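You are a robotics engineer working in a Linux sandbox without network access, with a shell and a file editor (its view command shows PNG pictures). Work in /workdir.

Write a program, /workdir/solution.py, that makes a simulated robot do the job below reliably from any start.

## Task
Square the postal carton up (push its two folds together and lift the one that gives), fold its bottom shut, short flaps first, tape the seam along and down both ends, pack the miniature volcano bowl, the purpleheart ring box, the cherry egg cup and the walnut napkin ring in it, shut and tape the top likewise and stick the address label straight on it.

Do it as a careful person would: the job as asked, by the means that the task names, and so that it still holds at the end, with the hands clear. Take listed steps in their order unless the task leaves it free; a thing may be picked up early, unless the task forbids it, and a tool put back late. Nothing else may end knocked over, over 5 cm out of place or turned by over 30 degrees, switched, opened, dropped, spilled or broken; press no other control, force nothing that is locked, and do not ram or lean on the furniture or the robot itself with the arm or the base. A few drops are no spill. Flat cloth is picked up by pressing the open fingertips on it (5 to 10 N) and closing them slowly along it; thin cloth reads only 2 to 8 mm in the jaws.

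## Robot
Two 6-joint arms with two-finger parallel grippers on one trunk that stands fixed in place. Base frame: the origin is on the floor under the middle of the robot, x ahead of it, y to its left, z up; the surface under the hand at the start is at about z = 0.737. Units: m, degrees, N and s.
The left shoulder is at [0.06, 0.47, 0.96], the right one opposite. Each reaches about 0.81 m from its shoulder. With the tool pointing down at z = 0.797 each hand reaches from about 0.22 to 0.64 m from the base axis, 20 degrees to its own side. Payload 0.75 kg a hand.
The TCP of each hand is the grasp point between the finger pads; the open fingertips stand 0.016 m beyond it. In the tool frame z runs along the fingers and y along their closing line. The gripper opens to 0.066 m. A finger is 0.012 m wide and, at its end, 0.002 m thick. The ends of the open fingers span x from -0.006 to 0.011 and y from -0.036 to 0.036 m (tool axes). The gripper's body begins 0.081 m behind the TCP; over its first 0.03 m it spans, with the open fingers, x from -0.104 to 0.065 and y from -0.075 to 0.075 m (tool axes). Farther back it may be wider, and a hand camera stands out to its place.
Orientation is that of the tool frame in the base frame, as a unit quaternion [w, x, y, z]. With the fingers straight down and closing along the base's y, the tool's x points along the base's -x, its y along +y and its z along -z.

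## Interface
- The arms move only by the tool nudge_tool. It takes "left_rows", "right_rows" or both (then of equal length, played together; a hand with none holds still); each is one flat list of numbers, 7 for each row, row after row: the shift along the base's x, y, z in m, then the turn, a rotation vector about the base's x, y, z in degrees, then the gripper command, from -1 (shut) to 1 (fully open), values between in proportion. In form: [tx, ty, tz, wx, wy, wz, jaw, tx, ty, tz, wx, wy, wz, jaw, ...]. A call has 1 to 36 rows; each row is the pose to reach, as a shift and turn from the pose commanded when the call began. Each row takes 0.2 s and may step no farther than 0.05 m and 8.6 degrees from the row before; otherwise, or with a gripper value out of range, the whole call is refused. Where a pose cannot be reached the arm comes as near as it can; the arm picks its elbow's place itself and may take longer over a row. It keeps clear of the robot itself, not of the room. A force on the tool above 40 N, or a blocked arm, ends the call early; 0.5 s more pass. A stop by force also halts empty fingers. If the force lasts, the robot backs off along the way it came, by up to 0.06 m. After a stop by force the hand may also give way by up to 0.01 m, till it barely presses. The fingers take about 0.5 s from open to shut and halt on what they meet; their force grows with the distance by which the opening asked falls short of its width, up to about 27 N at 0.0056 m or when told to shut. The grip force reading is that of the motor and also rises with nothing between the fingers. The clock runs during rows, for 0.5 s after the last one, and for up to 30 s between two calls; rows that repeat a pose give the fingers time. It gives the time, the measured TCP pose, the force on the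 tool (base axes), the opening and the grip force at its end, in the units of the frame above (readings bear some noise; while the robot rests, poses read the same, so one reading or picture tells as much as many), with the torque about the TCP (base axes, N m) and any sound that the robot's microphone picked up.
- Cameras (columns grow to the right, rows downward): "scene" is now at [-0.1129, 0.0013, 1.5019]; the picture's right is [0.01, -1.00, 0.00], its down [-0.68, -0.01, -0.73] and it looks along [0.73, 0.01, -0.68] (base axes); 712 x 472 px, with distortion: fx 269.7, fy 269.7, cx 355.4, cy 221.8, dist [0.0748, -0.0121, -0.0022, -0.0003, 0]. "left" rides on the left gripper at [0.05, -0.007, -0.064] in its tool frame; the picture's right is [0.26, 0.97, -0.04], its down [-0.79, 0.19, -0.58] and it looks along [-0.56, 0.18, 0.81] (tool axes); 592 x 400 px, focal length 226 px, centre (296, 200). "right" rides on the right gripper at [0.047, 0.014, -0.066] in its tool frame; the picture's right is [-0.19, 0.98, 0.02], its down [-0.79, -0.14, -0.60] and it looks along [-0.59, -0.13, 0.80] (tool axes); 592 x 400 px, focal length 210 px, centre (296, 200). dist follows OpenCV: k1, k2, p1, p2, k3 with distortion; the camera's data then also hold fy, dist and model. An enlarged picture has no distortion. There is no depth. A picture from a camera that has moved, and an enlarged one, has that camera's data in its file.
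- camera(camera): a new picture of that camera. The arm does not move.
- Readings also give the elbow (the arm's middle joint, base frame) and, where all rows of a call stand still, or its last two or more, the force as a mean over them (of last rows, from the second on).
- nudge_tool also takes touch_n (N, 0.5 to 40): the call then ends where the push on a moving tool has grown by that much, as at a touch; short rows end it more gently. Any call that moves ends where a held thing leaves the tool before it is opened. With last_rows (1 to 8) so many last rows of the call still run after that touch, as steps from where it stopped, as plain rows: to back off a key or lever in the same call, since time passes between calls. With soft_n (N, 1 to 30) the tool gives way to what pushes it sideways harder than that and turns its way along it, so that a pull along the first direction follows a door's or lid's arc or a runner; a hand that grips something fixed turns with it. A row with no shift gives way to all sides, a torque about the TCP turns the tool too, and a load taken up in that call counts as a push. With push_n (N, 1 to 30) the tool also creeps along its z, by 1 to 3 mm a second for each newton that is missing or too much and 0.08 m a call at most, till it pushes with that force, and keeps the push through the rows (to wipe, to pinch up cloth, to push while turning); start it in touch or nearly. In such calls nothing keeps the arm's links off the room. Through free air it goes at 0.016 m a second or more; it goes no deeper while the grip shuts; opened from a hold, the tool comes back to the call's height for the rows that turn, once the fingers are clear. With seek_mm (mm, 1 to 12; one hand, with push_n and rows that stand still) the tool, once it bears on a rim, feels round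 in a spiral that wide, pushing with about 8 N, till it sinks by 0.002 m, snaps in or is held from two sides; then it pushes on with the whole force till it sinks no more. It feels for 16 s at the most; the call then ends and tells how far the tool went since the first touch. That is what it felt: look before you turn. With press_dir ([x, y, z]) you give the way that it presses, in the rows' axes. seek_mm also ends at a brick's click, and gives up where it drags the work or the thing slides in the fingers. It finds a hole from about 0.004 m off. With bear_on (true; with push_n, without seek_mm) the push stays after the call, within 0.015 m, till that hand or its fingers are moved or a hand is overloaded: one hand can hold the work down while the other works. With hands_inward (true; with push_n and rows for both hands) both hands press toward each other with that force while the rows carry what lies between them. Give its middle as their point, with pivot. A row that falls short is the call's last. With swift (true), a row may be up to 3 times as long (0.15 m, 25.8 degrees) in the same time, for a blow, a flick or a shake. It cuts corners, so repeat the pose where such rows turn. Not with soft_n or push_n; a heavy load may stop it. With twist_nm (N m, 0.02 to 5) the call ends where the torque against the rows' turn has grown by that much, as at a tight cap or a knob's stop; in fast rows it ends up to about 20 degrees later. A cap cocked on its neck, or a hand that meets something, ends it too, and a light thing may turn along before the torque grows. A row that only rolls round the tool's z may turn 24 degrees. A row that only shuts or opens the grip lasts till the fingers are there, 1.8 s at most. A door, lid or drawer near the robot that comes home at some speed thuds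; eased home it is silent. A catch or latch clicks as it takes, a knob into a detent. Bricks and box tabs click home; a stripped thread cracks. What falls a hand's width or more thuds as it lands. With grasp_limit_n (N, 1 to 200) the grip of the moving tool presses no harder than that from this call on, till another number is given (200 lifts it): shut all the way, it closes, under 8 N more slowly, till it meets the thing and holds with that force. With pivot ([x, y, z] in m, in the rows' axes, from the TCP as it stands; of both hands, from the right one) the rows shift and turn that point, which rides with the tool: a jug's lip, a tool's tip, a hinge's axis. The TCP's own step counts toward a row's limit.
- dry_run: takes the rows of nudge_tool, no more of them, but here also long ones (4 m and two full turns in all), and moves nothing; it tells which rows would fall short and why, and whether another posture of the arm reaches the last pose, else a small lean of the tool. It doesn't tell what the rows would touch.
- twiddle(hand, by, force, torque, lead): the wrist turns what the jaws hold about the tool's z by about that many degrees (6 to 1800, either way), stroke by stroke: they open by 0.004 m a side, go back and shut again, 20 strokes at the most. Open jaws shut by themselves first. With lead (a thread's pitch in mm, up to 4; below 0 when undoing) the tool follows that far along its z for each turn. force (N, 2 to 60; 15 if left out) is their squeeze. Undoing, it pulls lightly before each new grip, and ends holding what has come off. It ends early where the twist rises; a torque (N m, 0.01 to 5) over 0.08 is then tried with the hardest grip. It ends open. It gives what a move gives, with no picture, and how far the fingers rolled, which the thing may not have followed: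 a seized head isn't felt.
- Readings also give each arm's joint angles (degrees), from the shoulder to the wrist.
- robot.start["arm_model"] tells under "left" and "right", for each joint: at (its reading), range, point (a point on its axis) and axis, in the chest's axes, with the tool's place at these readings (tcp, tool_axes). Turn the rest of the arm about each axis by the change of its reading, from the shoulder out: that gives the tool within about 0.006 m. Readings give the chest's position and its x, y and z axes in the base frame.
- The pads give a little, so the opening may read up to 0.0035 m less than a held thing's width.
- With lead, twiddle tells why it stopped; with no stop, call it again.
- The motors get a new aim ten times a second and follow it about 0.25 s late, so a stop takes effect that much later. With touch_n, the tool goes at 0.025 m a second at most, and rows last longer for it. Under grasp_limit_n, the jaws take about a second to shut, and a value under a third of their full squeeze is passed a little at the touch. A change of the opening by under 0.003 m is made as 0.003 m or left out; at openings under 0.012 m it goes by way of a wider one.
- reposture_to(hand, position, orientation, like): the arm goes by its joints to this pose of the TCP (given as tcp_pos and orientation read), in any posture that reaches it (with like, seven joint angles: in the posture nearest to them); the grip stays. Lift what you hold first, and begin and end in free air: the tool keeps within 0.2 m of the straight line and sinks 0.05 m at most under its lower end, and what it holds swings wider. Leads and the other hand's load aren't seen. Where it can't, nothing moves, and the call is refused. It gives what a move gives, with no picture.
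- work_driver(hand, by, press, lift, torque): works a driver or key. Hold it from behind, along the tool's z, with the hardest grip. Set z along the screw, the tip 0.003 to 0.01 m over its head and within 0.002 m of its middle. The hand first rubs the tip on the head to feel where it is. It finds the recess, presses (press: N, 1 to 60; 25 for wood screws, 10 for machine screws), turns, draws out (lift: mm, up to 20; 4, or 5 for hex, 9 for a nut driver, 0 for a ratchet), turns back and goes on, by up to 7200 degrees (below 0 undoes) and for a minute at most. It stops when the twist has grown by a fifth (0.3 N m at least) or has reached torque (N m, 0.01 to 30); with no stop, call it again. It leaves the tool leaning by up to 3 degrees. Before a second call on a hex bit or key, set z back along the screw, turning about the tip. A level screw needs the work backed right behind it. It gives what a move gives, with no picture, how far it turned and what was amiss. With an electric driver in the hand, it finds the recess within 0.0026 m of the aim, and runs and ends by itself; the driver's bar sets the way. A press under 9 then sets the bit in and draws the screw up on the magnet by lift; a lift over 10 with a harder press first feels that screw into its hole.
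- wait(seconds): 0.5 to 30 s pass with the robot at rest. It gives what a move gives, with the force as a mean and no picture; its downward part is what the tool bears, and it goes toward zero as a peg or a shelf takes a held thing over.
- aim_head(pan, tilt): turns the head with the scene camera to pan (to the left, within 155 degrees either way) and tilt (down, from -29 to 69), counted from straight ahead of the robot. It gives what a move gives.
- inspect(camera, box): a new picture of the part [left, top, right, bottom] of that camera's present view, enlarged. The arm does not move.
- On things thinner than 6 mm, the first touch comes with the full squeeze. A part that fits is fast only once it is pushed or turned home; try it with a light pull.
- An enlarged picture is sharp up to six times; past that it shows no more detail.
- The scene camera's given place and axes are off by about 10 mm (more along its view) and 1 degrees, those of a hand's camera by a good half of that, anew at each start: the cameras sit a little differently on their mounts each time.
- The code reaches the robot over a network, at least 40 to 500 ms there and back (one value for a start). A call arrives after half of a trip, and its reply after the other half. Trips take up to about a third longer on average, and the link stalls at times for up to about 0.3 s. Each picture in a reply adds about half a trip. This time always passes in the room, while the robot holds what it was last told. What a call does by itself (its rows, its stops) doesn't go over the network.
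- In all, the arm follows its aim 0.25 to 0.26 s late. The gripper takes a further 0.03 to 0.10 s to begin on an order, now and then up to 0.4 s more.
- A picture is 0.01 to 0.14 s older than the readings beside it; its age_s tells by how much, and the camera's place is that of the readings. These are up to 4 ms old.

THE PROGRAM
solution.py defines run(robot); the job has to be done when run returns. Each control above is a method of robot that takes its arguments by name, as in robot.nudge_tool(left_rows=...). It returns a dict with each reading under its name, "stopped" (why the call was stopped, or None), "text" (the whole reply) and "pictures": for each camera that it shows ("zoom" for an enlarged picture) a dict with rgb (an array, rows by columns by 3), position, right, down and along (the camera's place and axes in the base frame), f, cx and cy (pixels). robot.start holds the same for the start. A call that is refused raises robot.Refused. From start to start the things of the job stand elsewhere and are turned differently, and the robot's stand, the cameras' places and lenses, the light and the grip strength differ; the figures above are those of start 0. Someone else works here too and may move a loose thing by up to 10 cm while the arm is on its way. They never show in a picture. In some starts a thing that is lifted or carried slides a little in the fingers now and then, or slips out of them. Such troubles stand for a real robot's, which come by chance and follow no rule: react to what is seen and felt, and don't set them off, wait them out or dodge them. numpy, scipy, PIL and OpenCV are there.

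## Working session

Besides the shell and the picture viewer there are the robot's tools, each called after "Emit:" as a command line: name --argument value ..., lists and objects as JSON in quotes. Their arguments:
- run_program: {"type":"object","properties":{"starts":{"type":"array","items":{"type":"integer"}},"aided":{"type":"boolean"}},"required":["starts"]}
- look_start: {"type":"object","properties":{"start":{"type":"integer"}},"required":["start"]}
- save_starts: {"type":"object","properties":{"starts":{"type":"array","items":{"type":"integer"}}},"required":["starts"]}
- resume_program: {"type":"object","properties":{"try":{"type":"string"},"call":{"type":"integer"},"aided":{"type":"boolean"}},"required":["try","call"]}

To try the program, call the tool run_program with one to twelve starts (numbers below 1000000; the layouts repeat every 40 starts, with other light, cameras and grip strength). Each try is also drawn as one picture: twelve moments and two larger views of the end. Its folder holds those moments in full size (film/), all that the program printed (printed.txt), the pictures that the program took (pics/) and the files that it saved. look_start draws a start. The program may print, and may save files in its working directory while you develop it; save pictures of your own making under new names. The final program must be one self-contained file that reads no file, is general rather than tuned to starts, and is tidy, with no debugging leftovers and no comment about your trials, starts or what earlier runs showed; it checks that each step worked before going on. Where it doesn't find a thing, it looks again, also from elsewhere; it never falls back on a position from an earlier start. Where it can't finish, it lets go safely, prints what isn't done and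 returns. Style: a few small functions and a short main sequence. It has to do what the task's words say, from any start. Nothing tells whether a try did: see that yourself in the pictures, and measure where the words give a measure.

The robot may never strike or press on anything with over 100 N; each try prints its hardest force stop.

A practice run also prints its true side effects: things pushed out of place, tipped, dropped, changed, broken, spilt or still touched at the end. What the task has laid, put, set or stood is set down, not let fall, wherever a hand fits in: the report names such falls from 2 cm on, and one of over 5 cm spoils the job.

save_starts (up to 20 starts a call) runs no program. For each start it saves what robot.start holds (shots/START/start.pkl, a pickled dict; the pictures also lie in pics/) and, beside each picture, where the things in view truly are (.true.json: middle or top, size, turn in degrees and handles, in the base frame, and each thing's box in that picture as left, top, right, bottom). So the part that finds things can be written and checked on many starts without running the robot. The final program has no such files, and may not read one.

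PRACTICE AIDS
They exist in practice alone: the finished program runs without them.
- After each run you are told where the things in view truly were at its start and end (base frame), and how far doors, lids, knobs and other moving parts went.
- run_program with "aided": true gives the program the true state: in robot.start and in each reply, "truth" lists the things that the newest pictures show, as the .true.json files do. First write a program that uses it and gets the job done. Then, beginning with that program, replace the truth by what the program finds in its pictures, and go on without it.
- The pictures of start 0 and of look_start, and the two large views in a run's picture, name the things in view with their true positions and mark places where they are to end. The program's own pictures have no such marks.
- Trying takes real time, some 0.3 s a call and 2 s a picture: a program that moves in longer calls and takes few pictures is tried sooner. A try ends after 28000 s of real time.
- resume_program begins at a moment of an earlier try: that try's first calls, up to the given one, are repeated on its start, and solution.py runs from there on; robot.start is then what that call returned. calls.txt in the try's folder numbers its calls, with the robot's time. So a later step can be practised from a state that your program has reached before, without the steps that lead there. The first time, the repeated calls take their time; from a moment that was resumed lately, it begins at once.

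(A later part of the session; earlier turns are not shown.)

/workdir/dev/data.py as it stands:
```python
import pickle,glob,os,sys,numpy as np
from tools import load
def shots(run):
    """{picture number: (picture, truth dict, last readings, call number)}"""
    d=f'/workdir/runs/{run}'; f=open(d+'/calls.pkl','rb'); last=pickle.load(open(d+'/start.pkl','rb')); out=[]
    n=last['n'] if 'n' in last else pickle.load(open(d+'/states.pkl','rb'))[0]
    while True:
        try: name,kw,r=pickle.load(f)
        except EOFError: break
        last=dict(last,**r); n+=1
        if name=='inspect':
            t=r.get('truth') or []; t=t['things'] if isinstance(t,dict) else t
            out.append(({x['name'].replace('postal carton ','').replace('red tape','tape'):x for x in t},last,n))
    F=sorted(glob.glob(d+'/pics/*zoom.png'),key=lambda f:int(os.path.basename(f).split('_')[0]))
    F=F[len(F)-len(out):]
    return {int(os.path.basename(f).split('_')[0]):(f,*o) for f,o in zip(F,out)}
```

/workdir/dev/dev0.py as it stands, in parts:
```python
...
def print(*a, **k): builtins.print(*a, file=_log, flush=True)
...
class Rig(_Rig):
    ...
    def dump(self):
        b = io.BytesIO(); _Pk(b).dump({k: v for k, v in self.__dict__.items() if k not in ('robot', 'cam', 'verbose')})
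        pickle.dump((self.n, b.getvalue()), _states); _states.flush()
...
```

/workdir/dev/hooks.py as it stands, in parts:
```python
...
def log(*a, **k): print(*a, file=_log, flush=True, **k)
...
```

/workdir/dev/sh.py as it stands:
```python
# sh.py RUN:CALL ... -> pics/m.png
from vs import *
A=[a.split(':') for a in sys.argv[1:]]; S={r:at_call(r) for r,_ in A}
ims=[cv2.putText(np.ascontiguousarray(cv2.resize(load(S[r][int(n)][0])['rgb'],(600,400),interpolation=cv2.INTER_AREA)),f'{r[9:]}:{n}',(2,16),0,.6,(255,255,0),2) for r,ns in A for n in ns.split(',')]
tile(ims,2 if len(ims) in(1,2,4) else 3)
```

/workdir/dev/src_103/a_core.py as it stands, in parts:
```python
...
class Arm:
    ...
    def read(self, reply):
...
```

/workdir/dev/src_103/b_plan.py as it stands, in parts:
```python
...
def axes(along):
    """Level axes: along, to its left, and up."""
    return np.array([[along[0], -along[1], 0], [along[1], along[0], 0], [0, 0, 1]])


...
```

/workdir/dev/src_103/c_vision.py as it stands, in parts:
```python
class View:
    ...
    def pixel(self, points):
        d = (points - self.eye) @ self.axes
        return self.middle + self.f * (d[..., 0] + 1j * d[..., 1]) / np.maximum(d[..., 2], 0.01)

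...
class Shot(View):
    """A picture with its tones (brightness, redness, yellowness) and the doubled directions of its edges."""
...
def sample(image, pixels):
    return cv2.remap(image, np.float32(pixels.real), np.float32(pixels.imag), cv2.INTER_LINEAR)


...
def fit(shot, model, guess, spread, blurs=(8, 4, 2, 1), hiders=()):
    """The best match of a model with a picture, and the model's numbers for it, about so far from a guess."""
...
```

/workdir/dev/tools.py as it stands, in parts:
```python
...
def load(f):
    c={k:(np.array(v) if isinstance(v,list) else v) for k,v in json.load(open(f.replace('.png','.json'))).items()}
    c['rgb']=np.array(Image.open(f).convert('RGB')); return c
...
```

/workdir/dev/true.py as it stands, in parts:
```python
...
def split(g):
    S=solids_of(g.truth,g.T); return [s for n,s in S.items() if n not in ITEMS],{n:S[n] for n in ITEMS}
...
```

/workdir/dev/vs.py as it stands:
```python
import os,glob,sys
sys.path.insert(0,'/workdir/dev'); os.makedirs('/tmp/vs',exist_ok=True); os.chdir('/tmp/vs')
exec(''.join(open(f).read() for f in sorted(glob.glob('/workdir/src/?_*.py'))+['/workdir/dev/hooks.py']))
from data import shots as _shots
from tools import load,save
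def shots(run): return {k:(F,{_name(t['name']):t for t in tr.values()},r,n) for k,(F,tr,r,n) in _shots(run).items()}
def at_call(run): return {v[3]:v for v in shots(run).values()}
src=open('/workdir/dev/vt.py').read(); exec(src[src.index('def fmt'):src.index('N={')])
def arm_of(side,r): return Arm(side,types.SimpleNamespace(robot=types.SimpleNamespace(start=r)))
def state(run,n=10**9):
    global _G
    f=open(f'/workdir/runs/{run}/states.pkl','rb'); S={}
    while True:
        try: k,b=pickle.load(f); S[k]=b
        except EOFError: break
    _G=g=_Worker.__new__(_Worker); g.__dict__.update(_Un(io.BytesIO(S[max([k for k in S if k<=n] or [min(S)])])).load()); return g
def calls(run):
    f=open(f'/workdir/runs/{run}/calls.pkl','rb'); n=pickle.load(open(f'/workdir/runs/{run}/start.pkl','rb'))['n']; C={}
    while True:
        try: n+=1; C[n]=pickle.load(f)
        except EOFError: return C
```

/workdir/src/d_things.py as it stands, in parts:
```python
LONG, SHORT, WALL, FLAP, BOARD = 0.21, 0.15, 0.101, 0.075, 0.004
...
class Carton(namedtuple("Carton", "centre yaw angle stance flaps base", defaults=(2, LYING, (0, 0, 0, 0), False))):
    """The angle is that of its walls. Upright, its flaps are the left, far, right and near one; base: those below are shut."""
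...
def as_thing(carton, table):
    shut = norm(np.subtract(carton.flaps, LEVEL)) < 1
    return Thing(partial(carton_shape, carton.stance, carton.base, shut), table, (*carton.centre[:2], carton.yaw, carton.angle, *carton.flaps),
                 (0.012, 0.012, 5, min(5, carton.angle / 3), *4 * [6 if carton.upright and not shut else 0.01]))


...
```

View /workdir/pics/m.png

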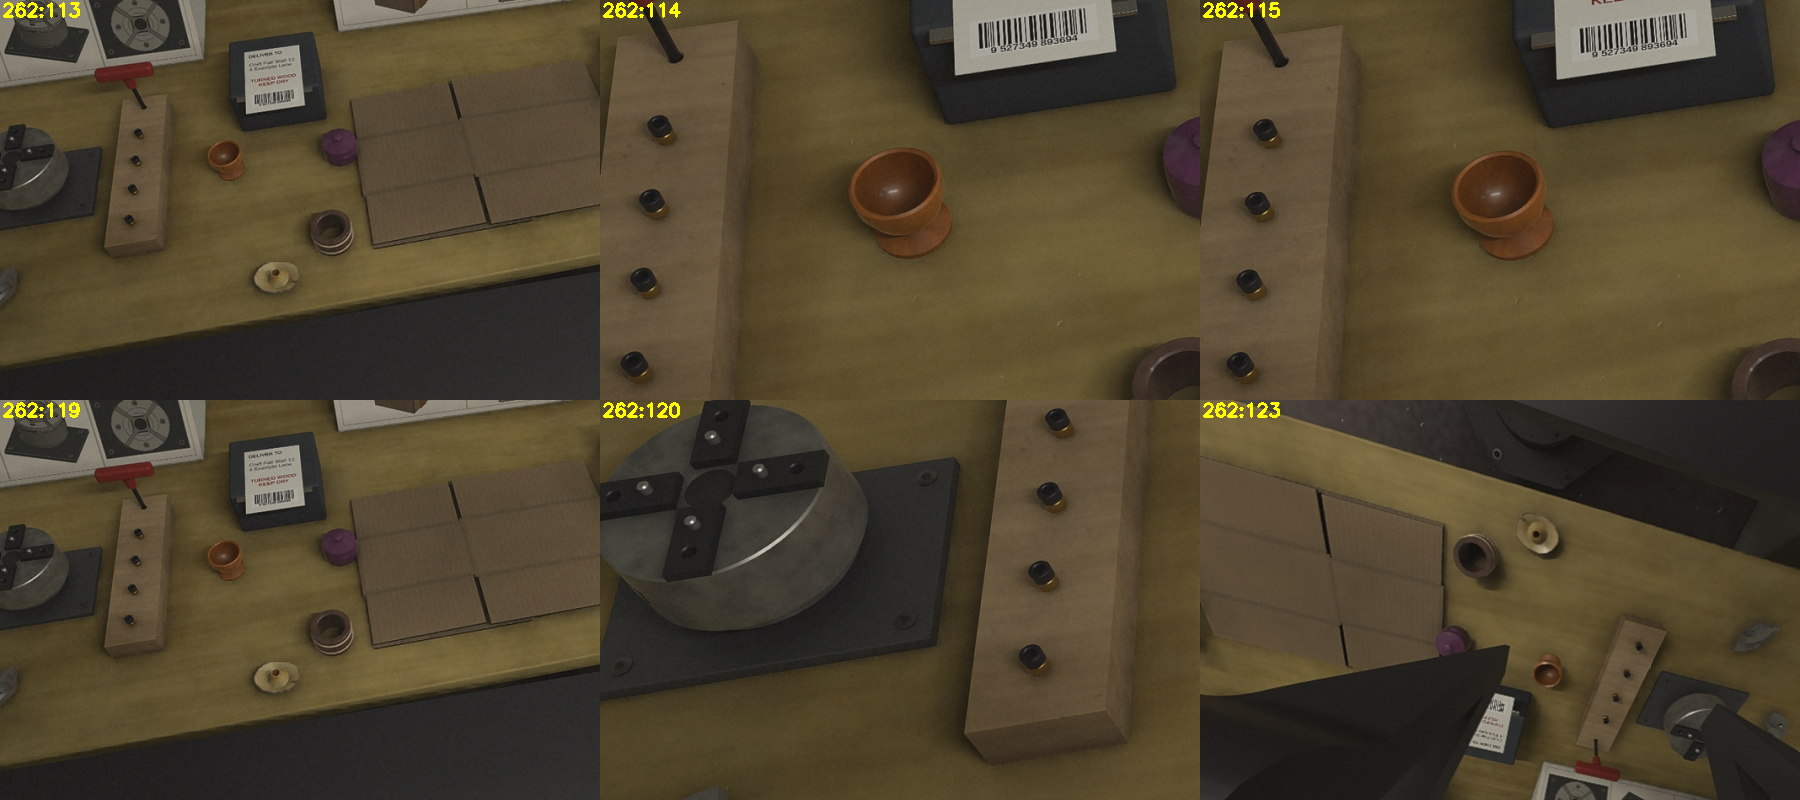

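```bash
cd /workdir/dev && export OMP_NUM_THREADS=1 && sed -n 84,92p ../runs/118_start262/calls.txt; cat > t_flat.py <<'E'
from vs import *
run='118_start262'; S=at_call(run)
print(sorted(S)[-25:])
for n in (88,89,90):
    F,tr,r,_=S[n]; print(n,{k:(np.round(v.get('middle',v.get('top',[0])),3),v.get('turn')) for k,v in tr.items() if 'carton' in k})
E
python3 t_flat.py; python3 sh.py 118_start262:88,89,90; ls; grep -n "find_flat" *.py | head
```

```text
84 149.4 s nudge_tool
85 153.9 s nudge_tool
86 154.0 s inspect
87 160.0 s nudge_tool
88 160.1 s inspect
89 168.2 s inspect
90 168.8 s inspect
91 172.7 s nudge_tool
92 173.7 s nudge_tool
[76, 78, 81, 83, 86, 88, 89, 90, 106, 107, 108, 109, 110, 111, 112, 113, 114, 115, 116, 117, 118, 119, 120, 123, 125]
88 {'postal carton': (array([0]), None)}
89 {'postal carton': (array([0]), None)}
90 {'postal carton': (array([0]), None)}
D.sh
L.sh
M.sh
_e.py
_t.py
_t2.py
all.sh
b.sh
bias.py
blk.py
cams.pkl
cl.py
core.py
core_old.py
cs.py
cube.py
data.py
dev0.py
e1.py
e2.py
e3.py
e4.py
e5.py
e6.py
e7.py
e8.py
e9.py
e_tmp.py
ed.py
edge.py
ev.py
far.py
fl.py
gun0.py
hooks.py
ident.pkl
ident.py
lab.py
last.sh
lat.py
layouts.py
lead.py
long0.py
mk.sh
mk4.sh
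mk5.sh
mock.py
mock2.py
models.py
mont.py
motion0.py
mount.py
off.py
og.py
ov.py
p1.py
plan.py
pp.py
rc.py
res.py
rips.py
sh.py
slots.py
solution_103.py
src_092
src_100
src_103
st.py
steps.py
steps2.py
steps3.py
steps_old.py
sub.py
t.py
t1.py
t10.py
t11.py
t12.py
t13.py
t14.py
t15.py
t16.py
t17.py
t18.py
t19.py
t2.py
t20.py
t21.py
t22.py
t23.py
t3.py
t4.py
t5.py
t6.py
t7.py
t8.py
t9.py
t_flat.py
t_x.py
tools.py
tp.py
true.py
vision.py
vs.py
vt.py
x1.py
x2.py
x3.py
x4.py
solution_103.py:759:def find_flat(g):
solution_103.py:773:    flat = find_flat(g)
```

View /workdir/pics/m.png

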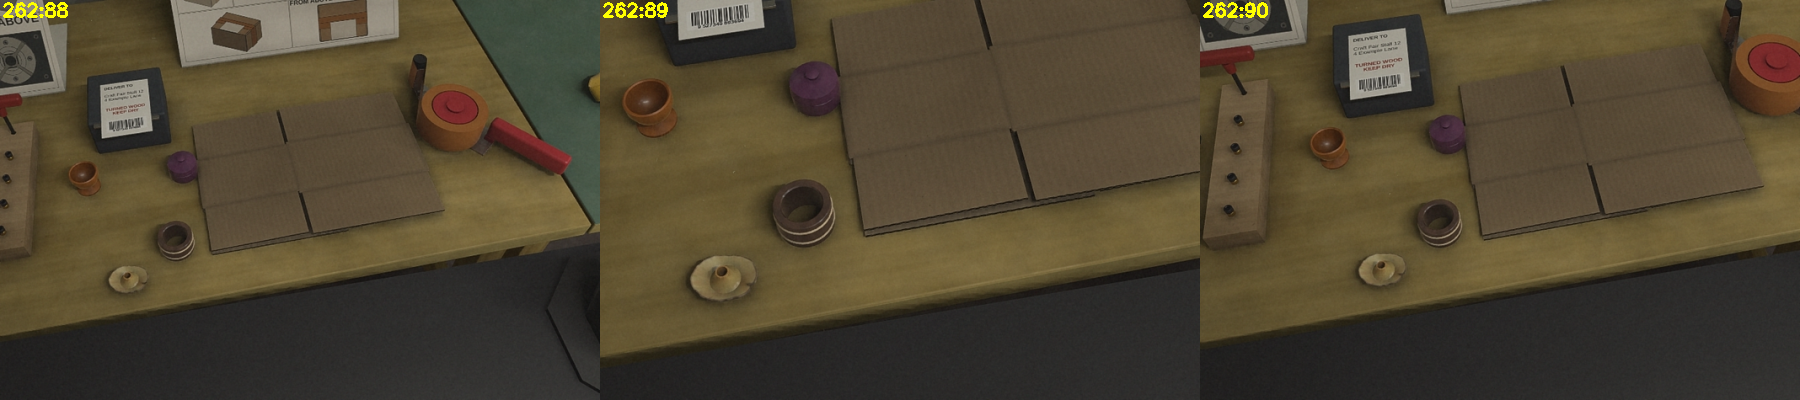

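```bash
cd /workdir/dev && export OMP_NUM_THREADS=1 && cat data.py; grep -n "def seen" -A22 hooks.py; nproc; ls -d ../runs/*/log.txt | wc -l; grep -l "^calib" ../runs/*/log.txt | wc -l
```

```text
import pickle,glob,os,sys,numpy as np
from tools import load
def shots(run):
    """{picture number: (picture, truth dict, last readings, call number)}"""
    d=f'/workdir/runs/{run}'; f=open(d+'/calls.pkl','rb'); last=pickle.load(open(d+'/start.pkl','rb')); out=[]
    n=last['n'] if 'n' in last else pickle.load(open(d+'/states.pkl','rb'))[0]
    while True:
        try: name,kw,r=pickle.load(f)
        except EOFError: break
        last=dict(last,**r); n+=1
        if name=='inspect':
            t=r.get('truth') or []; t=t['things'] if isinstance(t,dict) else t
            out.append(({x['name'].replace('postal carton ','').replace('red tape','tape'):x for x in t},last,n))
    F=sorted(glob.glob(d+'/pics/*zoom.png'),key=lambda f:int(os.path.basename(f).split('_')[0]))
    F=F[len(F)-len(out):]
    return {int(os.path.basename(f).split('_')[0]):(f,*o) for f,o in zip(F,out)}
54:def seen(g, name, thing, match):
55-    s = f'  {g.n} {name} {match:.2f} {fmt(V(*thing.place[:2]) * 1000)} {fmt(thing.place[2:3] if name != "carton" else thing.place[2:])}'
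56-    if name == 'carton':
57-        tc = true_carton(g)
58-        if tc: s += f" | e {fmt((thing.place[:2] - tc[0][:2]) * 1000) if tc[0] is not None else '?'} yaw {tc[1]['yaw']:.0f} tilt {tc[1]['tilt']} a {tc[2]:.0f} {tc[3]}"
59-    else:
60-        t = g.truth.get('label' if 'label' in name else name)
61-        if t and t['n'] == g.n: s += f" | e {fmt((V(*thing.place[:2]) - t['centre'][:2]) * 1000)} yaw {t.get('yaw', 0):.0f}" + (f" TILT {t['tilt']}" if t.get('tilt') else '')
62-        if name in ITEMS and match > .45 and (not t or t['n'] != g.n or norm(V(*thing.place[:2]) - t['centre'][:2]) < .004): return
63-    log(s)
64-def note(g, text, key='carton'):
65-    if not NOTES: return log(f'  {g.n} {text}')
66-    P = {'carton': V(.41, -.13, .84), 'label': g.left.tip}.get(key)
67-    if P is None: P = min((a.tip for a in g.arms), key=lambda p: p[2])
68-    g.look(P, .22 if key in ('carton', 'tape gun') else .12); s = ''
69-    if key == 'carton':
70-        tc = true_carton(g)
71-        if tc: s = f"{fmt(V(*tc[1]['centre']) * 1000)} yaw {tc[1]['yaw']:.0f} tilt {tc[1]['tilt']} a {tc[2]:.0f} {tc[3]}"
72-    elif key in g.truth and g.truth[key]['n'] == g.n:
73-        t = g.truth[key]; s = f"{fmt(V(*t['centre']) * 1000)} yaw {t.get('yaw', 0):.0f} tilt {t.get('tilt')} z {fmt((V(*t['foot_top_z']) - g.table) * 1000)} tip {fmt((P - g.table * Z) * 1000)}"
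74-    log(f'  {g.n} {text}:', s, *(f"| {a.side[0]} {fmt((a.p - a.goal.p) * 1000)} F {fmt(a.force)} g {a.gap * 1000:.0f}" for a, p in zip(g.arms, PARK) if norm(a.p - p.p) > .05))
75-def gun_true(g, guess):
76-    t = g.truth['tape gun']; c = V(*t['centre']); h = V(*t['handles'][0]) - c
1
316
174
```

```bash
cd /workdir && cat src/f_carton.py
```

```text
BENCH, SEAM, SHEAR = np.array([0.40, -0.125, 0]), -18, 0.014


def bench_place(g):
    """Where the carton stands for folding, taping and packing, as a block."""
    places = [Solid(BENCH + [x, y, g.table], heading(SEAM), (LONG / 2 + BOARD, SHORT / 2 + BOARD), 0.0, g.table + WALL + FLAP)
              for x in (0, -0.01, -0.02) for y in np.arange(-0.04, 0.05, 0.01)]
    fixed = g.solids("carton", *ITEMS)
    return max(places, key=lambda place: 2 * min(0.035, *(gap(place, solid) for solid in fixed)) - norm((place.centre - BENCH)[:2]))


def footprint(flat):
    return Solid(flat.centre, flat.seam, ((LONG + SHORT) / 2, WALL / 2 + FLAP), 0.0, flat.centre[2] + 0.007)


def slide_way(flat, to, count=6):
    """The flat carton on its way to another place; it shifts early and turns late."""
    return [flat._replace(centre=flat.centre + t * (2 - t) * (to.centre - flat.centre), yaw=flat.yaw + t * t * (to.yaw - flat.yaw))
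            for t in np.linspace(0, 1, count)]


def on_top(flat, left, aside, force=0.0, up=0.0):
    """Fingertips on top of the flat carton, toward its two folds."""
    top = flat.centre + (0.007 + up) * Z
    return (tip_at(top + flat.axes @ (aside / 2 - 0.14, aside, 0), tool_axes(left, -Z), -0.4, -force * Z),
            tip_at(top + 0.06 * flat.seam, tool_axes(-Z, heading(-150)), -0.4, -force * Z))


def slide(g, flat, to):
    """Press on the flat carton with both hands and slide it to another place."""
    way, height = slide_way(flat, to._replace(centre=to.centre + 0.012 * unit(to.centre - flat.centre)), 9), SHORT * slope(X, g.carton.angle)[2]
    hold = max(((slope(heading(yaw), -pitch), aside) for aside in (0, 0.04) for pitch in (75, 60, 45) for yaw in (-100, -85, -45, -30, -15)),
               key=lambda hold: ease(g.left, [on_top(t, *hold)[0] for t in way], g.solids("carton")) - 5 * hold[1])
    log('  slide', fmt(hold[0] * 100), hold[1])  # dbg
    g.approach("carton", *on_top(flat, *hold, up=height + 0.075))
    g.move(on_top(flat, *hold, up=height + 0.015), free=True)
    g.move(*(on_top(t, *hold, 5, -0.003) for t in way), step=0.008)
    g.move(on_top(to, *hold), on_top(to, *hold, up=height + 0.075))


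def on_folds(carton, angle, force=0.0, out=0.0, up=(0, 0), tilt=11):
    """The corner of one left finger in the left fold, the flanks of the right fingers on the right fold.

    That finger stands on the table, so its tilt sets its corner to the crease's height."""
    u, v, left = carton.seam, carton.left, left_fold(carton)
    right = left + LONG * u + SHORT * slope(u, angle)
    t = np.interp(angle, (15, 70), (0, 1))
    tilt += (44 - tilt) * t * t + np.interp(angle, (80, 95), (0, 7))
    R = turn(Z, 55 * max(0, 1 - 1.7 * t)) @ turn(v, -tilt) @ turn(u, -32 * (1 - t * t)) @ tool_axes(-Z, -u)
    return (finger_at(left - (0.008 + out) * u + (0.002 + 0.003 * t + up[0]) * Z, R, v, force * (0.5 - 0.4 * t) * u),
            tip_at(right + (0.008 + 0.012 * t + out) * u + (up[1] - 0.004 - 0.003 * t) * Z, turn(v, -26 * t) @ tool_axes(-Z, u), 0.3,
                   -force * slope(u, 0.4 * angle)))


def astride(carton, angle, force=0.0, down=0.0, out=0.0):
    """The right fingers astride the raised fold: one pushes the right wall, the other bears down on the upper one."""
    u, (along, _, rise) = carton.seam, slope(X, max(angle, 65))
    tip = left_fold(carton) + (LONG + out + (BOARD - 0.014 * along) / rise) * u + SHORT * slope(u, angle) - 0.014 * Z
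    return finger_at(tip, tool_axes(slope(-u, -74), -carton.left), u, -force * u - down * Z)


def strength(point):
    """How hard the right arm can push sideways at a point before it counts as blocked."""
    return min(27, 0.052 * STIFFNESS[0] / norm(point[:2] - (0.06, -0.47)) ** 2)


def push_folds(g, carton, tilt):
    """Push the folds together and lift the right one, which gives. The left finger stays as a stop."""
    def go(*steps):
        g.move(*(on_folds(carton, max(angle, carton.angle), force, out, up, tilt) for angle, force, out in steps), step=0.008, swing=5)
    g.approach("carton", *on_folds(carton, carton.angle, 0, 0.008, (0.08, 0.08), tilt))
    g.hoped = [lying(left_fold(carton), carton.yaw, angle) for angle in (20, 45, 70, 88)]
    g.move(*(on_folds(carton, carton.angle, 0, 0.008, (z, z), tilt) for z in (0.02, 0.008)), free=True)
    up, flat = (0.008 - feel_down(g.left), 0), carton.angle < 6
    if g.left.p[2] > on_folds(carton, carton.angle, tilt=tilt)[0].p[2] + 0.012:
        raise Failed("something is in the way of the left hand")
    if flat:
        feel_down(g.right)
        up = up[0], g.right.p[2] + 0.003 - on_folds(carton, carton.angle)[1].p[2]
    go((0, 0, 0.008), (0, 8, 0))
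    span = norm(g.left.tip - g.right.tip)
    for force in (13, 18, 21, 23, 25, 27) if flat else (14,):
        go((8, force, 0))
        if norm(g.left.tip - g.right.tip) < span - 0.025:
            raise Failed("the fingers slipped off the folds")
        if norm(g.right.sent.p - g.right.told.p) > 0.053 or norm(g.right.force) > 23:
            break
    note(g, f'up {fmt(np.array(up) * 1000)} force {force} span {span:.3f}')  # dbg
    go((12, force - 2, 0), (17, 18, 0), (24, 13, 0), (40, 7, 0))
    note(g, f'span {norm(g.left.tip - g.right.tip):.3f}')  # dbg
    if norm(g.left.tip - g.right.tip) > span + 0.012:
        go((20, 6, 0), (0, 4, 0), (0, 0, 0.005))
        raise Failed("the carton did not open")
    go((55, 5, 0), (70, 4, 0), (80, 4, 0))
    g.call("wait", seconds=5)
    g.right.move(*(on_folds(carton, max(angle, carton.angle), 0, out)[1] for angle, out in ((62, 0), (45, 0.002), (28, 0.01))), step=0.012)
    bend_over(g, carton, up)


def bend_over(g, carton, up):
    """Lean the walls so far over that they spring back to square. Past square the stop has to go, and the table holds the carton."""
    def right(angle, *push):
        return astride(carton, max(angle, carton.angle), *push)
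    g.right.move(above(g.right.goal, 0.07), above(right(24, 0, 0, 0.01), 0.08), free=True)
    note(g, 'rest')  # dbg
    g.right.move(right(24, 0, 0, 0.01), right(24, 11), right(40, 10), right(55, 7), right(68, 5), right(80, 4), step=0.008)
    note(g, 'fork')  # dbg
    g.move(*((on_folds(carton, step[0], 8, 0, up)[0], right(*step)) for step in ((90, 4, 6), (97, 2, 14))), step=0.008)
    note(g, 'square')  # dbg
    g.left.move(above(shifted(g.left.goal, -0.025 * carton.seam), 0.06), above(shifted(g.left.goal, -0.15 * carton.seam), 0.16))
    g.right.move(right(110, 0, 15), right(124, 0, 11), right(137, 0, 7), step=0.006)
    g.call("wait", seconds=10)
    note(g, 'over')  # dbg
    g.right.move(right(124, 0, 5), right(110, 0, 3), right(100), step=0.006)
    g.right.move(above(shifted(g.right.goal, 0.02 * carton.seam), 0.012), above(shifted(g.right.goal, 0.04 * carton.seam)), step=0.015)


def leaning_room(flat, solid):
    """How far a block is from the left wall when that leans out past square."""
    reach = min(0.133, 1.4 * (solid.top - flat.centre[2] + 0.012))
    return gap(solid, footprint(flat._replace(centre=flat.centre - reach * flat.seam)))


def spare_room(flat, to, bench, item):
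    """How far an item is out of the way of sliding the carton to a place, squaring it there and standing it on the bench."""
    return min(gap(item, bench) - 0.03, (item.centre - bench.centre) @ heading(SEAM + 90) - 0.125, leaning_room(to, item),
               *(clearance(on_folds(to, angle, out=0.015)[0], [item]) - 0.008 for angle in (2, 45, 97)),
               *(gap(item, footprint(on)) - 0.005 for on in slide_way(flat, to)[1:]))


def squaring_place(g, flat, bench, bother):
    """The place for squaring that the hands reach well and that asks for the least moving about."""
    fixed, items = g.solids("carton", *ITEMS), [g.things[name].solid for name in ITEMS]

    def mark(to):
        hands = [on_folds(to, 2, out=0.008), on_folds(to, 45), on_folds(to, 70), *((on_folds(to, 97)[0], astride(to, a)) for a in (30, 137))]
        room = min(ease(arm, poses, fixed) for arm, poses in zip(g.arms, zip(*hands)))
        if room < 0:
            return room - 9
        gaps = [min(gap(footprint(t), solid) for solid in [PLATFORM, *fixed]) for t in slide_way(flat, to)]
        return (min(room, 0.6) + 50 * min(0, min(gaps) - min(gaps[0], 0.015), *(leaning_room(to, solid) for solid in fixed))
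                + strength(hands[0][1].p) / 20 - 0.15 * sum(spare_room(flat, to, bench, item) < 0 for item in items)
                - bother * (to is not flat) - norm(to.centre - flat.centre) - abs(to.yaw - flat.yaw) / 200)
    return max([flat] + [flat._replace(centre=np.array([x, y, flat.centre[2]]), yaw=yaw) for x in np.arange(0.36, 0.45, 0.02)
                         for y in np.arange(-0.26, -0.05, 0.02) for yaw in (flat.yaw, -90, -75, -60)], key=mark)


def make_room(g, room):
    """Shift the items that lack room, as far toward the robot as may be."""
    for name in sorted(ITEMS, key=lambda name: -g.things[name].place[1]):
        if room(g.things[name].solid) < 0 and room(g.see(name).solid) < 0:
            lack = room(g.things[name].solid)
            shift_item(g, name, lambda item: 40 * min(room(item), 0.014) - item.centre @ (2, 1, 0), lambda item: room(item) > lack + 0.01)


def square_up(g):
    bench = bench_place(g)
    for bother in (0.15, 0.3, 0.5) if g.carton.angle < 55 else ():
        flat = lying(left_fold(g.carton), g.carton.yaw)
        to = squaring_place(g, flat, bench, bother + g.carton.angle / 100)
        log('  place', fmt(flat.centre[:2] * 1000), round(flat.yaw), '->', fmt(to.centre[:2] * 1000), round(to.yaw), 'bench', fmt(bench.centre * 1000))  # dbg
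        make_room(g, partial(spare_room, flat, to, bench))
        if to is flat:
            break
        slide(g, flat, to)
        see_carton(g, *(lying(left_fold(on), on.yaw, g.carton.angle) for on in slide_way(flat, to)[3:]))
    push_folds(g, g.carton, (11, 7, 15)[g.attempt % 3])


def stand(g):
    """Take the open carton by a long bottom flap and stand it on its top flaps; while it hangs, it shears away from the robot."""
    carton, (u, v, w) = g.carton, g.carton.axes.T
    to = Carton(bench_place(g).centre + (FLAP + WALL / 2) * Z, SEAM, 180 - carton.angle, UPRIGHT)
    hinge = carton.centre + (SHORT * slope(u, carton.angle) + BOARD * w) / 2 - (WALL / 2 + BOARD) * v

    def way(bend, yaw):
        grip = tip_at(hinge - 0.038 * v, turn(w, yaw) @ tool_axes(v, u), SHUT)
        bent, edge = moved(grip, turn(u, -bend), hinge, hinge), hinge - FLAP * v
        around = moved(grip, turn(u, -bend), edge, edge + min(bend, 25) * 0.0006 * w)._replace(jaw=OPEN)
        last = moved(grip, to.axes @ turn(Z, 180) @ carton.axes.T, carton.centre, to.centre - SHEAR * to.seam)
        return [shifted(around, -0.06 * around.R[:, 2]), around, bent, last]
    near, around, bent, last = way(*max(product(range(0, 41, 5), (-20, 0, 20, 40)),
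                                        key=lambda c: min(ease(g.right, way(*c)), 0.8) - c[0] / 200 - c[1] / 1000))
    log('  stand ease', round(ease(g.right, [near, around, bent, last]), 2))  # dbg
    g.approach("carton", right=above(near, 0.05))
    g.hoped = [to]
    g.right.move(near, free=True)
    g.right.move(around, step=0.015)
    g.right.move(bent, step=0.015, hold=1)
    note(g, 'pinch')  # dbg
    check_grip(g.right, "flap", 0.0008)
    hanging = moved(last, turn(Z, (carton.yaw - SEAM) % 360 - 180), last.p, [*(bent.p + last.p)[:2] / 2, last.p[2] + 0.08])
    rolling = above(between(bent, hanging, 5)[1], 0.075)
    g.right.move(above(bent, 0.04), rolling, hanging, above(last, 0.07), above(last, 0.015), step=0.02, free=True)
    note(g, 'hang')  # dbg
    g.right.move(last, last._replace(jaw=0), step=0.008, hold=2)
    g.right.move(above(g.right.goal))


def on_flap(hinge, inward, angle, radius, force):
    """A point on the outside of a flap that is folded in by an angle, and the push that folds it on."""
    along, push = slope(inward, 90 - angle), slope(inward, -angle)
    return hinge + radius * along - BOARD * push, force * push


def on_short_flaps(box, angle, radius, force=0.0, gap=0.066):
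    """One finger of each hand on a short flap, the other outside the end wall; so far aside that the cameras pass the long flaps."""
    for s, aside, fold in ((1, -0.012, box.flaps[3]), (-1, 0.028, box.flaps[1])):
        point, push = on_flap(box.rim - s * LONG / 2 * box.seam + aside * box.left, s * box.seam, angle, radius, force * (angle > fold - 10))
        yield finger_at(point, tool_axes(slope(-s * box.left, -64), s * box.left), s * box.seam, push, gap)


def fold_short_flaps(g):
    """Fold both short flaps in so far that they spring back to level. Where one is in already, its hand goes first and holds the box."""
    def go(arms, *steps, **options):
        g.move(*({arm: pose for arm, pose in zip(g.arms, on_short_flaps(g.carton, *step)) if arm in arms} for step in steps), **options)
    left, far, right, near = g.carton.flaps
    g.hoped = [g.carton._replace(flaps=(left, 92, right, 92))]
    g.swing(*on_short_flaps(g.carton, -15, 0.1))
    go(g.arms, (-25, 0.06), free=True)
    for arms in [g.arms] if abs(near - far) < 25 else zip(g.arms if near > far else g.arms[::-1]):
        go(arms, (0, 0.055, 1), (20, 0.052, 4), (45, 0.05, 5), (70, 0.046, 5), (95, 0.042, 5), (125, 0.042, 5),
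           (138, 0.044, 5, 0.052), (146, 0.045, 3, 0.036), (156, 0.046, 0, 0.024), step=0.007, hold=3)
    g.call("wait", seconds=7)
    note(g, 'short')  # dbg
    go(g.arms, (125, 0.044, 0), (90, 0.044), (15, 0.075), step=0.015)
    g.move(*([shifted(arm.goal, SIDE[arm.side] * out * g.carton.left + 0.035 * Z) for arm in g.arms] for out in (0.04, 0.16)))


def on_long_flaps(box, angle, radius, force=0.0):
    """Both open fingers of each hand on a long flap."""
    for inward in (-box.left, box.left):
        point, push = on_flap(box.rim - SHORT / 2 * inward + BOARD * Z - 0.025 * box.seam, inward, angle, radius, force)
        yield tip_at(point, tool_axes(slope(inward, -32), -Z), OPEN, push)


def hold_long_flap(arm, box):
    """Press the long flap on an arm's side down with one finger, and with it the short ones; the other finger braces the wall."""
    def hold(out, force=0.0):
        tip = box.lid + (SHORT / 2 + BOARD + out) * left - 0.025 * box.seam - 0.042 * Z
        return finger_at(tip, tool_axes(slope(-left, -50), -box.seam), left, -force * (Z + 0.3 * left))
    left = SIDE[arm.side] * box.left
    arm.swing(above(hold(0.015), 0.1))
    arm.move(above(hold(0.015), 0.045), free=True)
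    arm.move(hold(0.012, 5), hold(0, 13), step=0.01)


def fold_long_flaps(g):
    """Fold both long flaps in, which also turns the box to suit the hands. Where one is in already, its hand holds the box by it."""
    def hands(box, *step):
        return {arm: pose for arm, pose in zip(g.arms, on_long_flaps(box, *step)) if arm not in holding}

    def go(box, *steps, **options):
        g.move(*(hands(box, *step) for step in steps), **options)
    holding = [arm for arm, fold in zip(g.arms, g.carton.flaps[::2]) if fold > 35][:1]
    shut = g.carton._replace(yaw=SEAM, angle=90, flaps=(53, 90, 53, 90))
    g.hoped = [shut]
    for arm in holding:
        hold_long_flap(arm, g.carton)
    g.swing(*map(hands(g.carton, -45, 0.13).get, g.arms))
    go(g.carton, (-50, 0.065), free=True)
    go(g.carton, (-25, 0.06), (-5, 0.06), step=0.007)
    go(shut, (0, 0.06, 3), (20, 0.062, 6), (45, 0.065, 6), (70, 0.06, 6), (90, 0.052, 7), step=0.007)
    g.call("wait", seconds=6)
    note(g, 'long')  # dbg
    go(shut, (70, 0.056), (20, 0.07), (-45, 0.13), step=0.015)
    for arm in holding:
        arm.move(above(shifted(arm.goal, -0.06 * arm.goal.R[:, 2]), 0.06), step=0.015)


def on_walls(point, seam, roll, force=0.0, out=0.0, pitch=7):
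    """The open fingers of both hands on the long walls; they grip only when nearly square to them."""
    for left in (np.cross(Z, seam), np.cross(seam, Z)):
        yield tip_at(point + (SHORT / 2 + BOARD + out) * left, tool_axes(slope(-left, -pitch), slope(-seam, 18 - roll)), 0.6, -force * left)


def carry_box(g, way, pitch=7, lift=0.018):
    """Squeeze the box between the hands and take it along a way of points, each with its seam and roll."""
    def on(at, force=0.0, out=0.0, up=0.0, steep=0):
        return on_walls(at[0] + up * Z, *at[1:], force, out, max(pitch, steep))
    first, last = partial(on, way[0]), partial(on, way[-1])
    g.approach("carton", *first(0, 0.06, 0.1, 20))
    g.move(first(0, 0.015), free=True)
    g.move(first(0), first(8), step=0.008)
    g.move(*(on(at, 8, 0, lift) for at in way), last(8), last(0), step=0.012, swing=5)
    note(g, 'tipped')  # dbg
    g.move(last(0, 0.015, 0.005, 10), last(0, 0.025, 0.035, 15), last(0, 0.06, 0.1, 20), last(0, 0.06, 0.16, 20))


def centre_box(g):
    """Take the upright box back to the bench if it has got away from there. Once it has a bottom, it is slid."""
    box, bench = g.carton, bench_place(g).centre
    if box.upright and (norm((box.centre - bench)[:2] / (0.025, 0.04)) > 1 or abs(box.yaw - SEAM) > 14):
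        to, pitch = box._replace(centre=np.array([*bench[:2], box.centre[2]]), yaw=SEAM), 25 if box.base else 7
        ways = [[(on.centre + 0.025 * Z - back * on.seam, on.seam, 90) for on in (box, to)] for back in (0, 0.03, 0.06)]
        way = max(ways, key=lambda way: min(0.3, *(ease(arm, [pose]) for at in way for out in (0, 0.03)
                                                   for arm, pose in zip(g.arms, on_walls(*at, 0, out, pitch)))))
        log('  !! centre box', fmt((box.centre - bench)[:2] * 1000), round(box.yaw), round(1000 * (way[0][0] - box.centre) @ box.seam))  # dbg
        carry_box(g, way, pitch, 0 if box.base else 0.018)
        see_carton(g, to, box)


def tip_over(g):
    """Squeeze the box ahead of its middle and tip it onto the face that is toward the robot, higher up where things stand close."""
    box, bench, solids = g.carton, bench_place(g).centre, g.solids("carton")
    half, ahead, back, stance = (0.109, 0.012, 0.025, ON_END) if box.upright else (0.0545, 0.032, 0.02, UPRIGHT)
    to = bench - back * heading(SEAM)

    def tipping(yaw, up):
        foot = np.array([*box.centre[:2], g.table]) + (ahead + 0.75 * up) * box.seam
        return [(foot + t * (to - foot) + slope(X, 90 * t) @ (0.13 + up, 0, half + ahead + 0.75 * up) * Z,
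                 heading(box.yaw + t * (SEAM + yaw - box.yaw)), 90 * t) for t in np.linspace(0, 1, 10)]
    way = max((tipping(yaw, up) for up in (0, 0.006, 0.012) for yaw in (0, 5, 10)),
              key=lambda way: min(0.007, *(round(clearance(next(on_walls(*at)), solids), 3) for at in way)))
    log('  tip', round(1000 * (way[0][0][2] - g.table)), round(bearing(way[-1][1])))  # dbg
    g.hoped = [Carton(to if box.upright else bench, bearing(way[-1][1]), 90, stance, base=True)]
    carry_box(g, way)


def in_long_flaps(box, angle, radius, force=0.0):
    """One finger of each hand on the inside of a long flap."""
    for inward, pitch in ((-box.left, 55), (box.left, 75)):
        point, push = on_flap(box.rim - SHORT / 2 * inward + BOARD * Z, inward, angle, radius, 1)
        yield finger_at(point + BOARD * push, tool_axes(slope(box.seam, -pitch), -box.seam), inward, -force * push)


def spread_flaps(g):
    """Bend the long flaps outward to make room for the hand."""
    def go(*steps, **options):
        g.move(*(in_long_flaps(g.carton, *step) for step in steps), **options)
    g.hoped = [g.carton._replace(flaps=(-20, 0, -20, 0))]
    g.swing(*in_long_flaps(g.carton, 0, 0.12))
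    go((10, 0.09), (20, 0.055), free=True)
    go((0, 0.052, 1), (-20, 0.052, 5), (-48, 0.052, 5), step=0.007)
    g.call("wait", seconds=5)
    note(g, 'spread')  # dbg
    go((-30, 0.055), (0, 0.08), (0, 0.12))
```

```bash
cd /workdir/runs && for f in $(grep -l "^calib" */log.txt); do r=${f%/log.txt}; grep -m2 -E "^ +[0-9]+ carton 0" $f | awk -v r=$r '{printf "%s %s %s %s %s  ", (NR==1?r:""),$3,$4,$5,$6} END{print ""}'; done | awk '{d=($3-$7)^2+($4-$8)^2; if ($2<0.5 || $6<0.5 || d>100) print}' | head -60; echo; for f in $(grep -l "^calib" */log.txt); do grep -m2 -E "^ +[0-9]+ carton 0" $f | tail -1 | awk '{print $3}'; done | sort | uniq -c | tr '\n' ' '
```

```text
079_start0 0.35 460 -192 -94   0.34 461 -192 -94  
079_start23 0.40 457 -166 -93   0.41 455 -165 -93  
079_start9 0.35 412 -187 -100   0.35 411 -187 -100  
082_start9 0.48 426 -159 -97   0.49 424 -158 -97  
083_start0 0.42 460 -189 -94   0.42 460 -188 -94  
083_start2 0.38 391 -128 -85   0.41 394 -129 -85  
083_start23 0.41 472 -162 -92   0.48 463 -160 -92  
083_start28 0.48 379 -98 -87   0.48 378 -97 -87  
083_start5 0.45 413 -107 -74   0.45 415 -107 -74  
086_start10 0.48 440 -240 -79   0.49 437 -239 -79  
086_start25 0.49 396 -62 -80   0.52 391 -62 -80  
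086_start28 0.49 378 -97 -87   0.48 378 -97 -87  
086_start6 0.49 474 -199 -94   0.51 471 -198 -94  
086_start8 0.49 456 -139 -60   0.49 455 -138 -60  
087_start10 0.47 440 -241 -79   0.49 437 -240 -79  
087_start25 0.49 395 -61 -80   0.52 391 -61 -80  
087_start28 0.49 378 -98 -87   0.49 378 -98 -87  
087_start6 0.49 474 -199 -94   0.51 470 -198 -94  
087_start8 0.48 456 -138 -60   0.49 456 -138 -60  
088_start10 0.48 440 -240 -79   0.49 437 -239 -79  
088_start8 0.48 456 -139 -60   0.49 455 -138 -60  
089_start10 0.47 441 -241 -79   0.49 437 -239 -79  
089_start11 0.41 468 -171 -111   0.41 465 -170 -111  
089_start16 0.47 431 -207 -89   0.58 425 -206 -89  
089_start2 0.38 391 -127 -85   0.41 395 -128 -85  
089_start28 0.48 379 -98 -87   0.49 379 -97 -87  
091_start18 0.41 384 -142 -111   0.45 381 -142 -111  
091_start19 0.34 341 -225 -85   0.38 342 -225 -85  
091_start20 0.38 491 -221 -101   0.41 487 -219 -101  
091_start21 0.38 458 -175 -108   0.41 452 -174 -108  
091_start49 0.48 427 -160 -97   0.52 425 -158 -97  
091_start53 0.48 360 -202 -94   0.48 361 -202 -94  
091_start54 0.45 425 -151 -85   0.44 428 -151 -85  
092_start11 0.41 468 -171 -111   0.41 465 -171 -111  
092_start21 0.38 458 -175 -109   0.41 453 -174 -109  
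092_start22 0.34 350 -160 -89   0.34 351 -160 -89  
092_start23 0.40 472 -162 -92   0.47 464 -160 -92  
092_start27 0.45 400 -177 -94   0.50 406 -179 -94  
092_start55 0.42 459 -160 4   0.43 456 -160 4  
092_start56 0.38 349 -206 -88   0.39 345 -205 -88  
092_start66 0.44 362 -276 -98   0.44 360 -275 -97  
092_start68 0.46 378 -98 -87   0.47 377 -98 -87  
096_start11 0.41 468 -171 -111   0.41 465 -171 -111  
096_start21 0.39 457 -175 -109   0.41 453 -174 -108  
096_start22 0.34 351 -160 -89   0.34 351 -160 -89  
096_start23 0.40 472 -161 -92   0.46 463 -160 -92  
096_start50 0.48 441 -242 -79   0.50 437 -240 -79  
096_start55 0.42 459 -160 4   0.42 457 -160 4  
096_start56 0.48 432 -205 -89   0.57 428 -204 -89  
097_start11 0.41 467 -171 -111   0.42 464 -171 -111  
097_start21 0.39 457 -176 -109   0.41 453 -175 -108  
097_start23 0.39 473 -162 -92   0.46 464 -160 -92  
097_start56 0.49 431 -206 -89   0.58 426 -204 -89  
100_start46 0.46 475 -199 -94   0.47 473 -198 -94  
100_start48 0.49 456 -136 -60   0.49 456 -135 -60  
100_start50 0.47 441 -242 -79   0.50 436 -240 -79  
100_start51 0.43 467 -172 -111   0.43 465 -171 -110  
100_start68 0.46 379 -98 -87   0.47 378 -98 -87  
100_start93 0.45 360 -201 -94   0.46 360 -203 -94  
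100_start95 0.45 457 -158 5   0.47 456 -157 5  

      4 0.34       1 0.35       1 0.36       1 0.38       1 0.39       1 0.40      11 0.41       4 0.42       5 0.43       4 0.44       6 0.45       5 0.46      11 0.47       5 0.48      13 0.49       8 0.50       9 0.51      13 0.52       7 0.53       6 0.54       5 0.55       4 0.56      22 0.57      10 0.58       2 0.59       8 0.60       5 0.61       2 0.62 
```

```bash
cd /workdir/dev && export OMP_NUM_THREADS=1 && cat > t_flat.py <<'E'
from vs import *
import re
out={}
seen_=set()
for f in sorted(glob.glob('/workdir/runs/1[01]*/log.txt')+glob.glob('/workdir/runs/09[7-9]*/log.txt'),reverse=True):
    T=open(f).read(); run=f.split('/')[3]
    if not T.startswith('calib') or run[4:] in seen_: continue
    seen_.add(run[4:])
    err=np.array(T.split('|')[1].split(),float)/1000
    L=re.findall(r'^ +(\d+) carton (0\.\d+) (\S+) (\S+) (\S+)',T,re.M)
    x,y,yaw=map(float,L[1][2:]); n=int(L[0][0])
    if run=='118_start262': x,y=425,-160
    try: F=at_call(run)[n-1][0]
    except Exception as e: print(run,'skip',e); continue
    out[run]=(F,err,x,y,yaw)
pickle.dump(out,open('/workdir/dev/flat.pkl','wb')); print(len(out))
E
time python3 t_flat.py
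cat > t_flat2.py <<'E'
from vs import *
D=pickle.load(open('/workdir/dev/flat.pkl','rb'))
face=np.array([list(product(np.linspace(-0.16, 0.16, 30), np.linspace(-0.11, 0.11, 20), [0]))])
for run,(F,err,x,y,yaw) in sorted(D.items(),key=lambda kv:int(kv[0][9:])%40):
    shot=Shot(load(F),err); flat=Carton(np.array([x/1000,y/1000,.744]),yaw)
    def mottle(c):
        colours = sample(shot.tone, shot.pixel(c + face @ flat.axes.T))[0, :, 1:]
        return np.abs(colours - np.median(colours, 0)).mean()
    def match(c):
        t=as_thing(flat._replace(centre=c),.74); return fit(shot,t.model,t.place,t.spread,(3,1))[0]
    C=[(a,b) for a in (0,-SHORT,SHORT,-LONG,LONG) for b in (0,-FLAP,FLAP)]
    m=np.array([mottle(flat.centre+flat.axes@(a,b,0)) for a,b in C]); e=np.array([match(flat.centre+flat.axes@(a,b,0)) for a,b in C])
    print(run,int(run[9:])%40,f'mottle {m[0]:.3f} x{m[1:].min()/m[0]:.1f} {C[1+m[1:].argmin()]} | edge {e[0]:.2f} {e[1:].max():.2f}',flush=True)
E
time timeout 550 python3 t_flat2.py > /tmp/flat2.txt; wc -l /tmp/flat2.txt; awk '{r=substr($5,2)+0; if (r<3 || $NF>$(NF-1)-0.1) print}' /tmp/flat2.txt
```

```text
78
78 /tmp/flat2.txt
107_start200 0 mottle 0.007 x2.7 (0, 0.075) | edge 0.38 0.25
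107_start202 2 mottle 0.006 x2.6 (0, 0.075) | edge 0.51 0.27
101_start83 3 mottle 0.005 x2.4 (0, 0.075) | edge 0.44 0.27
116_start245 5 mottle 0.007 x2.5 (0, 0.075) | edge 0.43 0.20
101_start85 5 mottle 0.005 x1.5 (0, 0.075) | edge 0.43 0.22
116_start246 6 mottle 0.008 x2.3 (0, 0.075) | edge 0.36 0.29
100_start46 6 mottle 0.007 x1.8 (0, 0.075) | edge 0.41 0.28
100_start48 8 mottle 0.006 x1.5 (0, 0.075) | edge 0.42 0.23
102_start89 9 mottle 0.006 x1.8 (0, 0.075) | edge 0.37 0.27
100_start50 10 mottle 0.006 x1.6 (0, 0.075) | edge 0.42 0.24
116_start251 11 mottle 0.006 x2.7 (0, 0.075) | edge 0.49 0.24
097_start11 11 mottle 0.007 x1.7 (0, 0.075) | edge 0.36 0.18
107_start212 12 mottle 0.005 x2.7 (0, 0.075) | edge 0.50 0.31
107_start216 16 mottle 0.006 x2.6 (0, 0.075) | edge 0.47 0.39
097_start56 16 mottle 0.005 x3.4 (0, 0.075) | edge 0.50 0.41
111_start218 18 mottle 0.007 x2.6 (0, 0.075) | edge 0.37 0.21
102_start100 20 mottle 0.005 x2.2 (0, 0.075) | edge 0.46 0.27
118_start261 21 mottle 0.008 x1.5 (0, 0.075) | edge 0.37 0.22
097_start21 21 mottle 0.007 x2.0 (0, 0.075) | edge 0.38 0.22
118_start262 22 mottle 0.007 x4.1 (0, 0.075) | edge 0.40 0.37
100_start62 22 mottle 0.006 x2.8 (0, 0.075) | edge 0.48 0.32
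118_start263 23 mottle 0.008 x2.9 (0, 0.075) | edge 0.43 0.28
097_start23 23 mottle 0.010 x1.4 (0, 0.075) | edge 0.41 0.28
111_start225 25 mottle 0.005 x1.6 (0, 0.075) | edge 0.49 0.27
101_start105 25 mottle 0.005 x1.9 (0, 0.075) | edge 0.49 0.27
111_start227 27 mottle 0.006 x1.1 (0, 0.075) | edge 0.40 0.29
107_start230 30 mottle 0.009 x2.2 (0, 0.075) | edge 0.37 0.20
104_start71 31 mottle 0.005 x2.6 (0, 0.075) | edge 0.47 0.29
111_start232 32 mottle 0.009 x2.6 (0, 0.075) | edge 0.39 0.24
111_start233 33 mottle 0.009 x1.7 (0, 0.075) | edge 0.33 0.24
111_start234 34 mottle 0.006 x4.1 (0, -0.075) | edge 0.42 0.32
111_start236 36 mottle 0.008 x2.1 (0, 0.075) | edge 0.49 0.24
116_start37 37 mottle 0.005 x1.1 (0, 0.075) | edge 0.48 0.30
111_start237 37 mottle 0.006 x2.5 (0, 0.075) | edge 0.55 0.33
107_start238 38 mottle 0.006 x2.1 (0, 0.075) | edge 0.43 0.21
118_start279 39 mottle 0.010 x2.4 (0, 0.075) | edge 0.42 0.24
real	0m3.638s
user	0m2.758s
sys	0m0.100s

real	2m41.326s
user	2m43.924s
sys	0m16.265s
```

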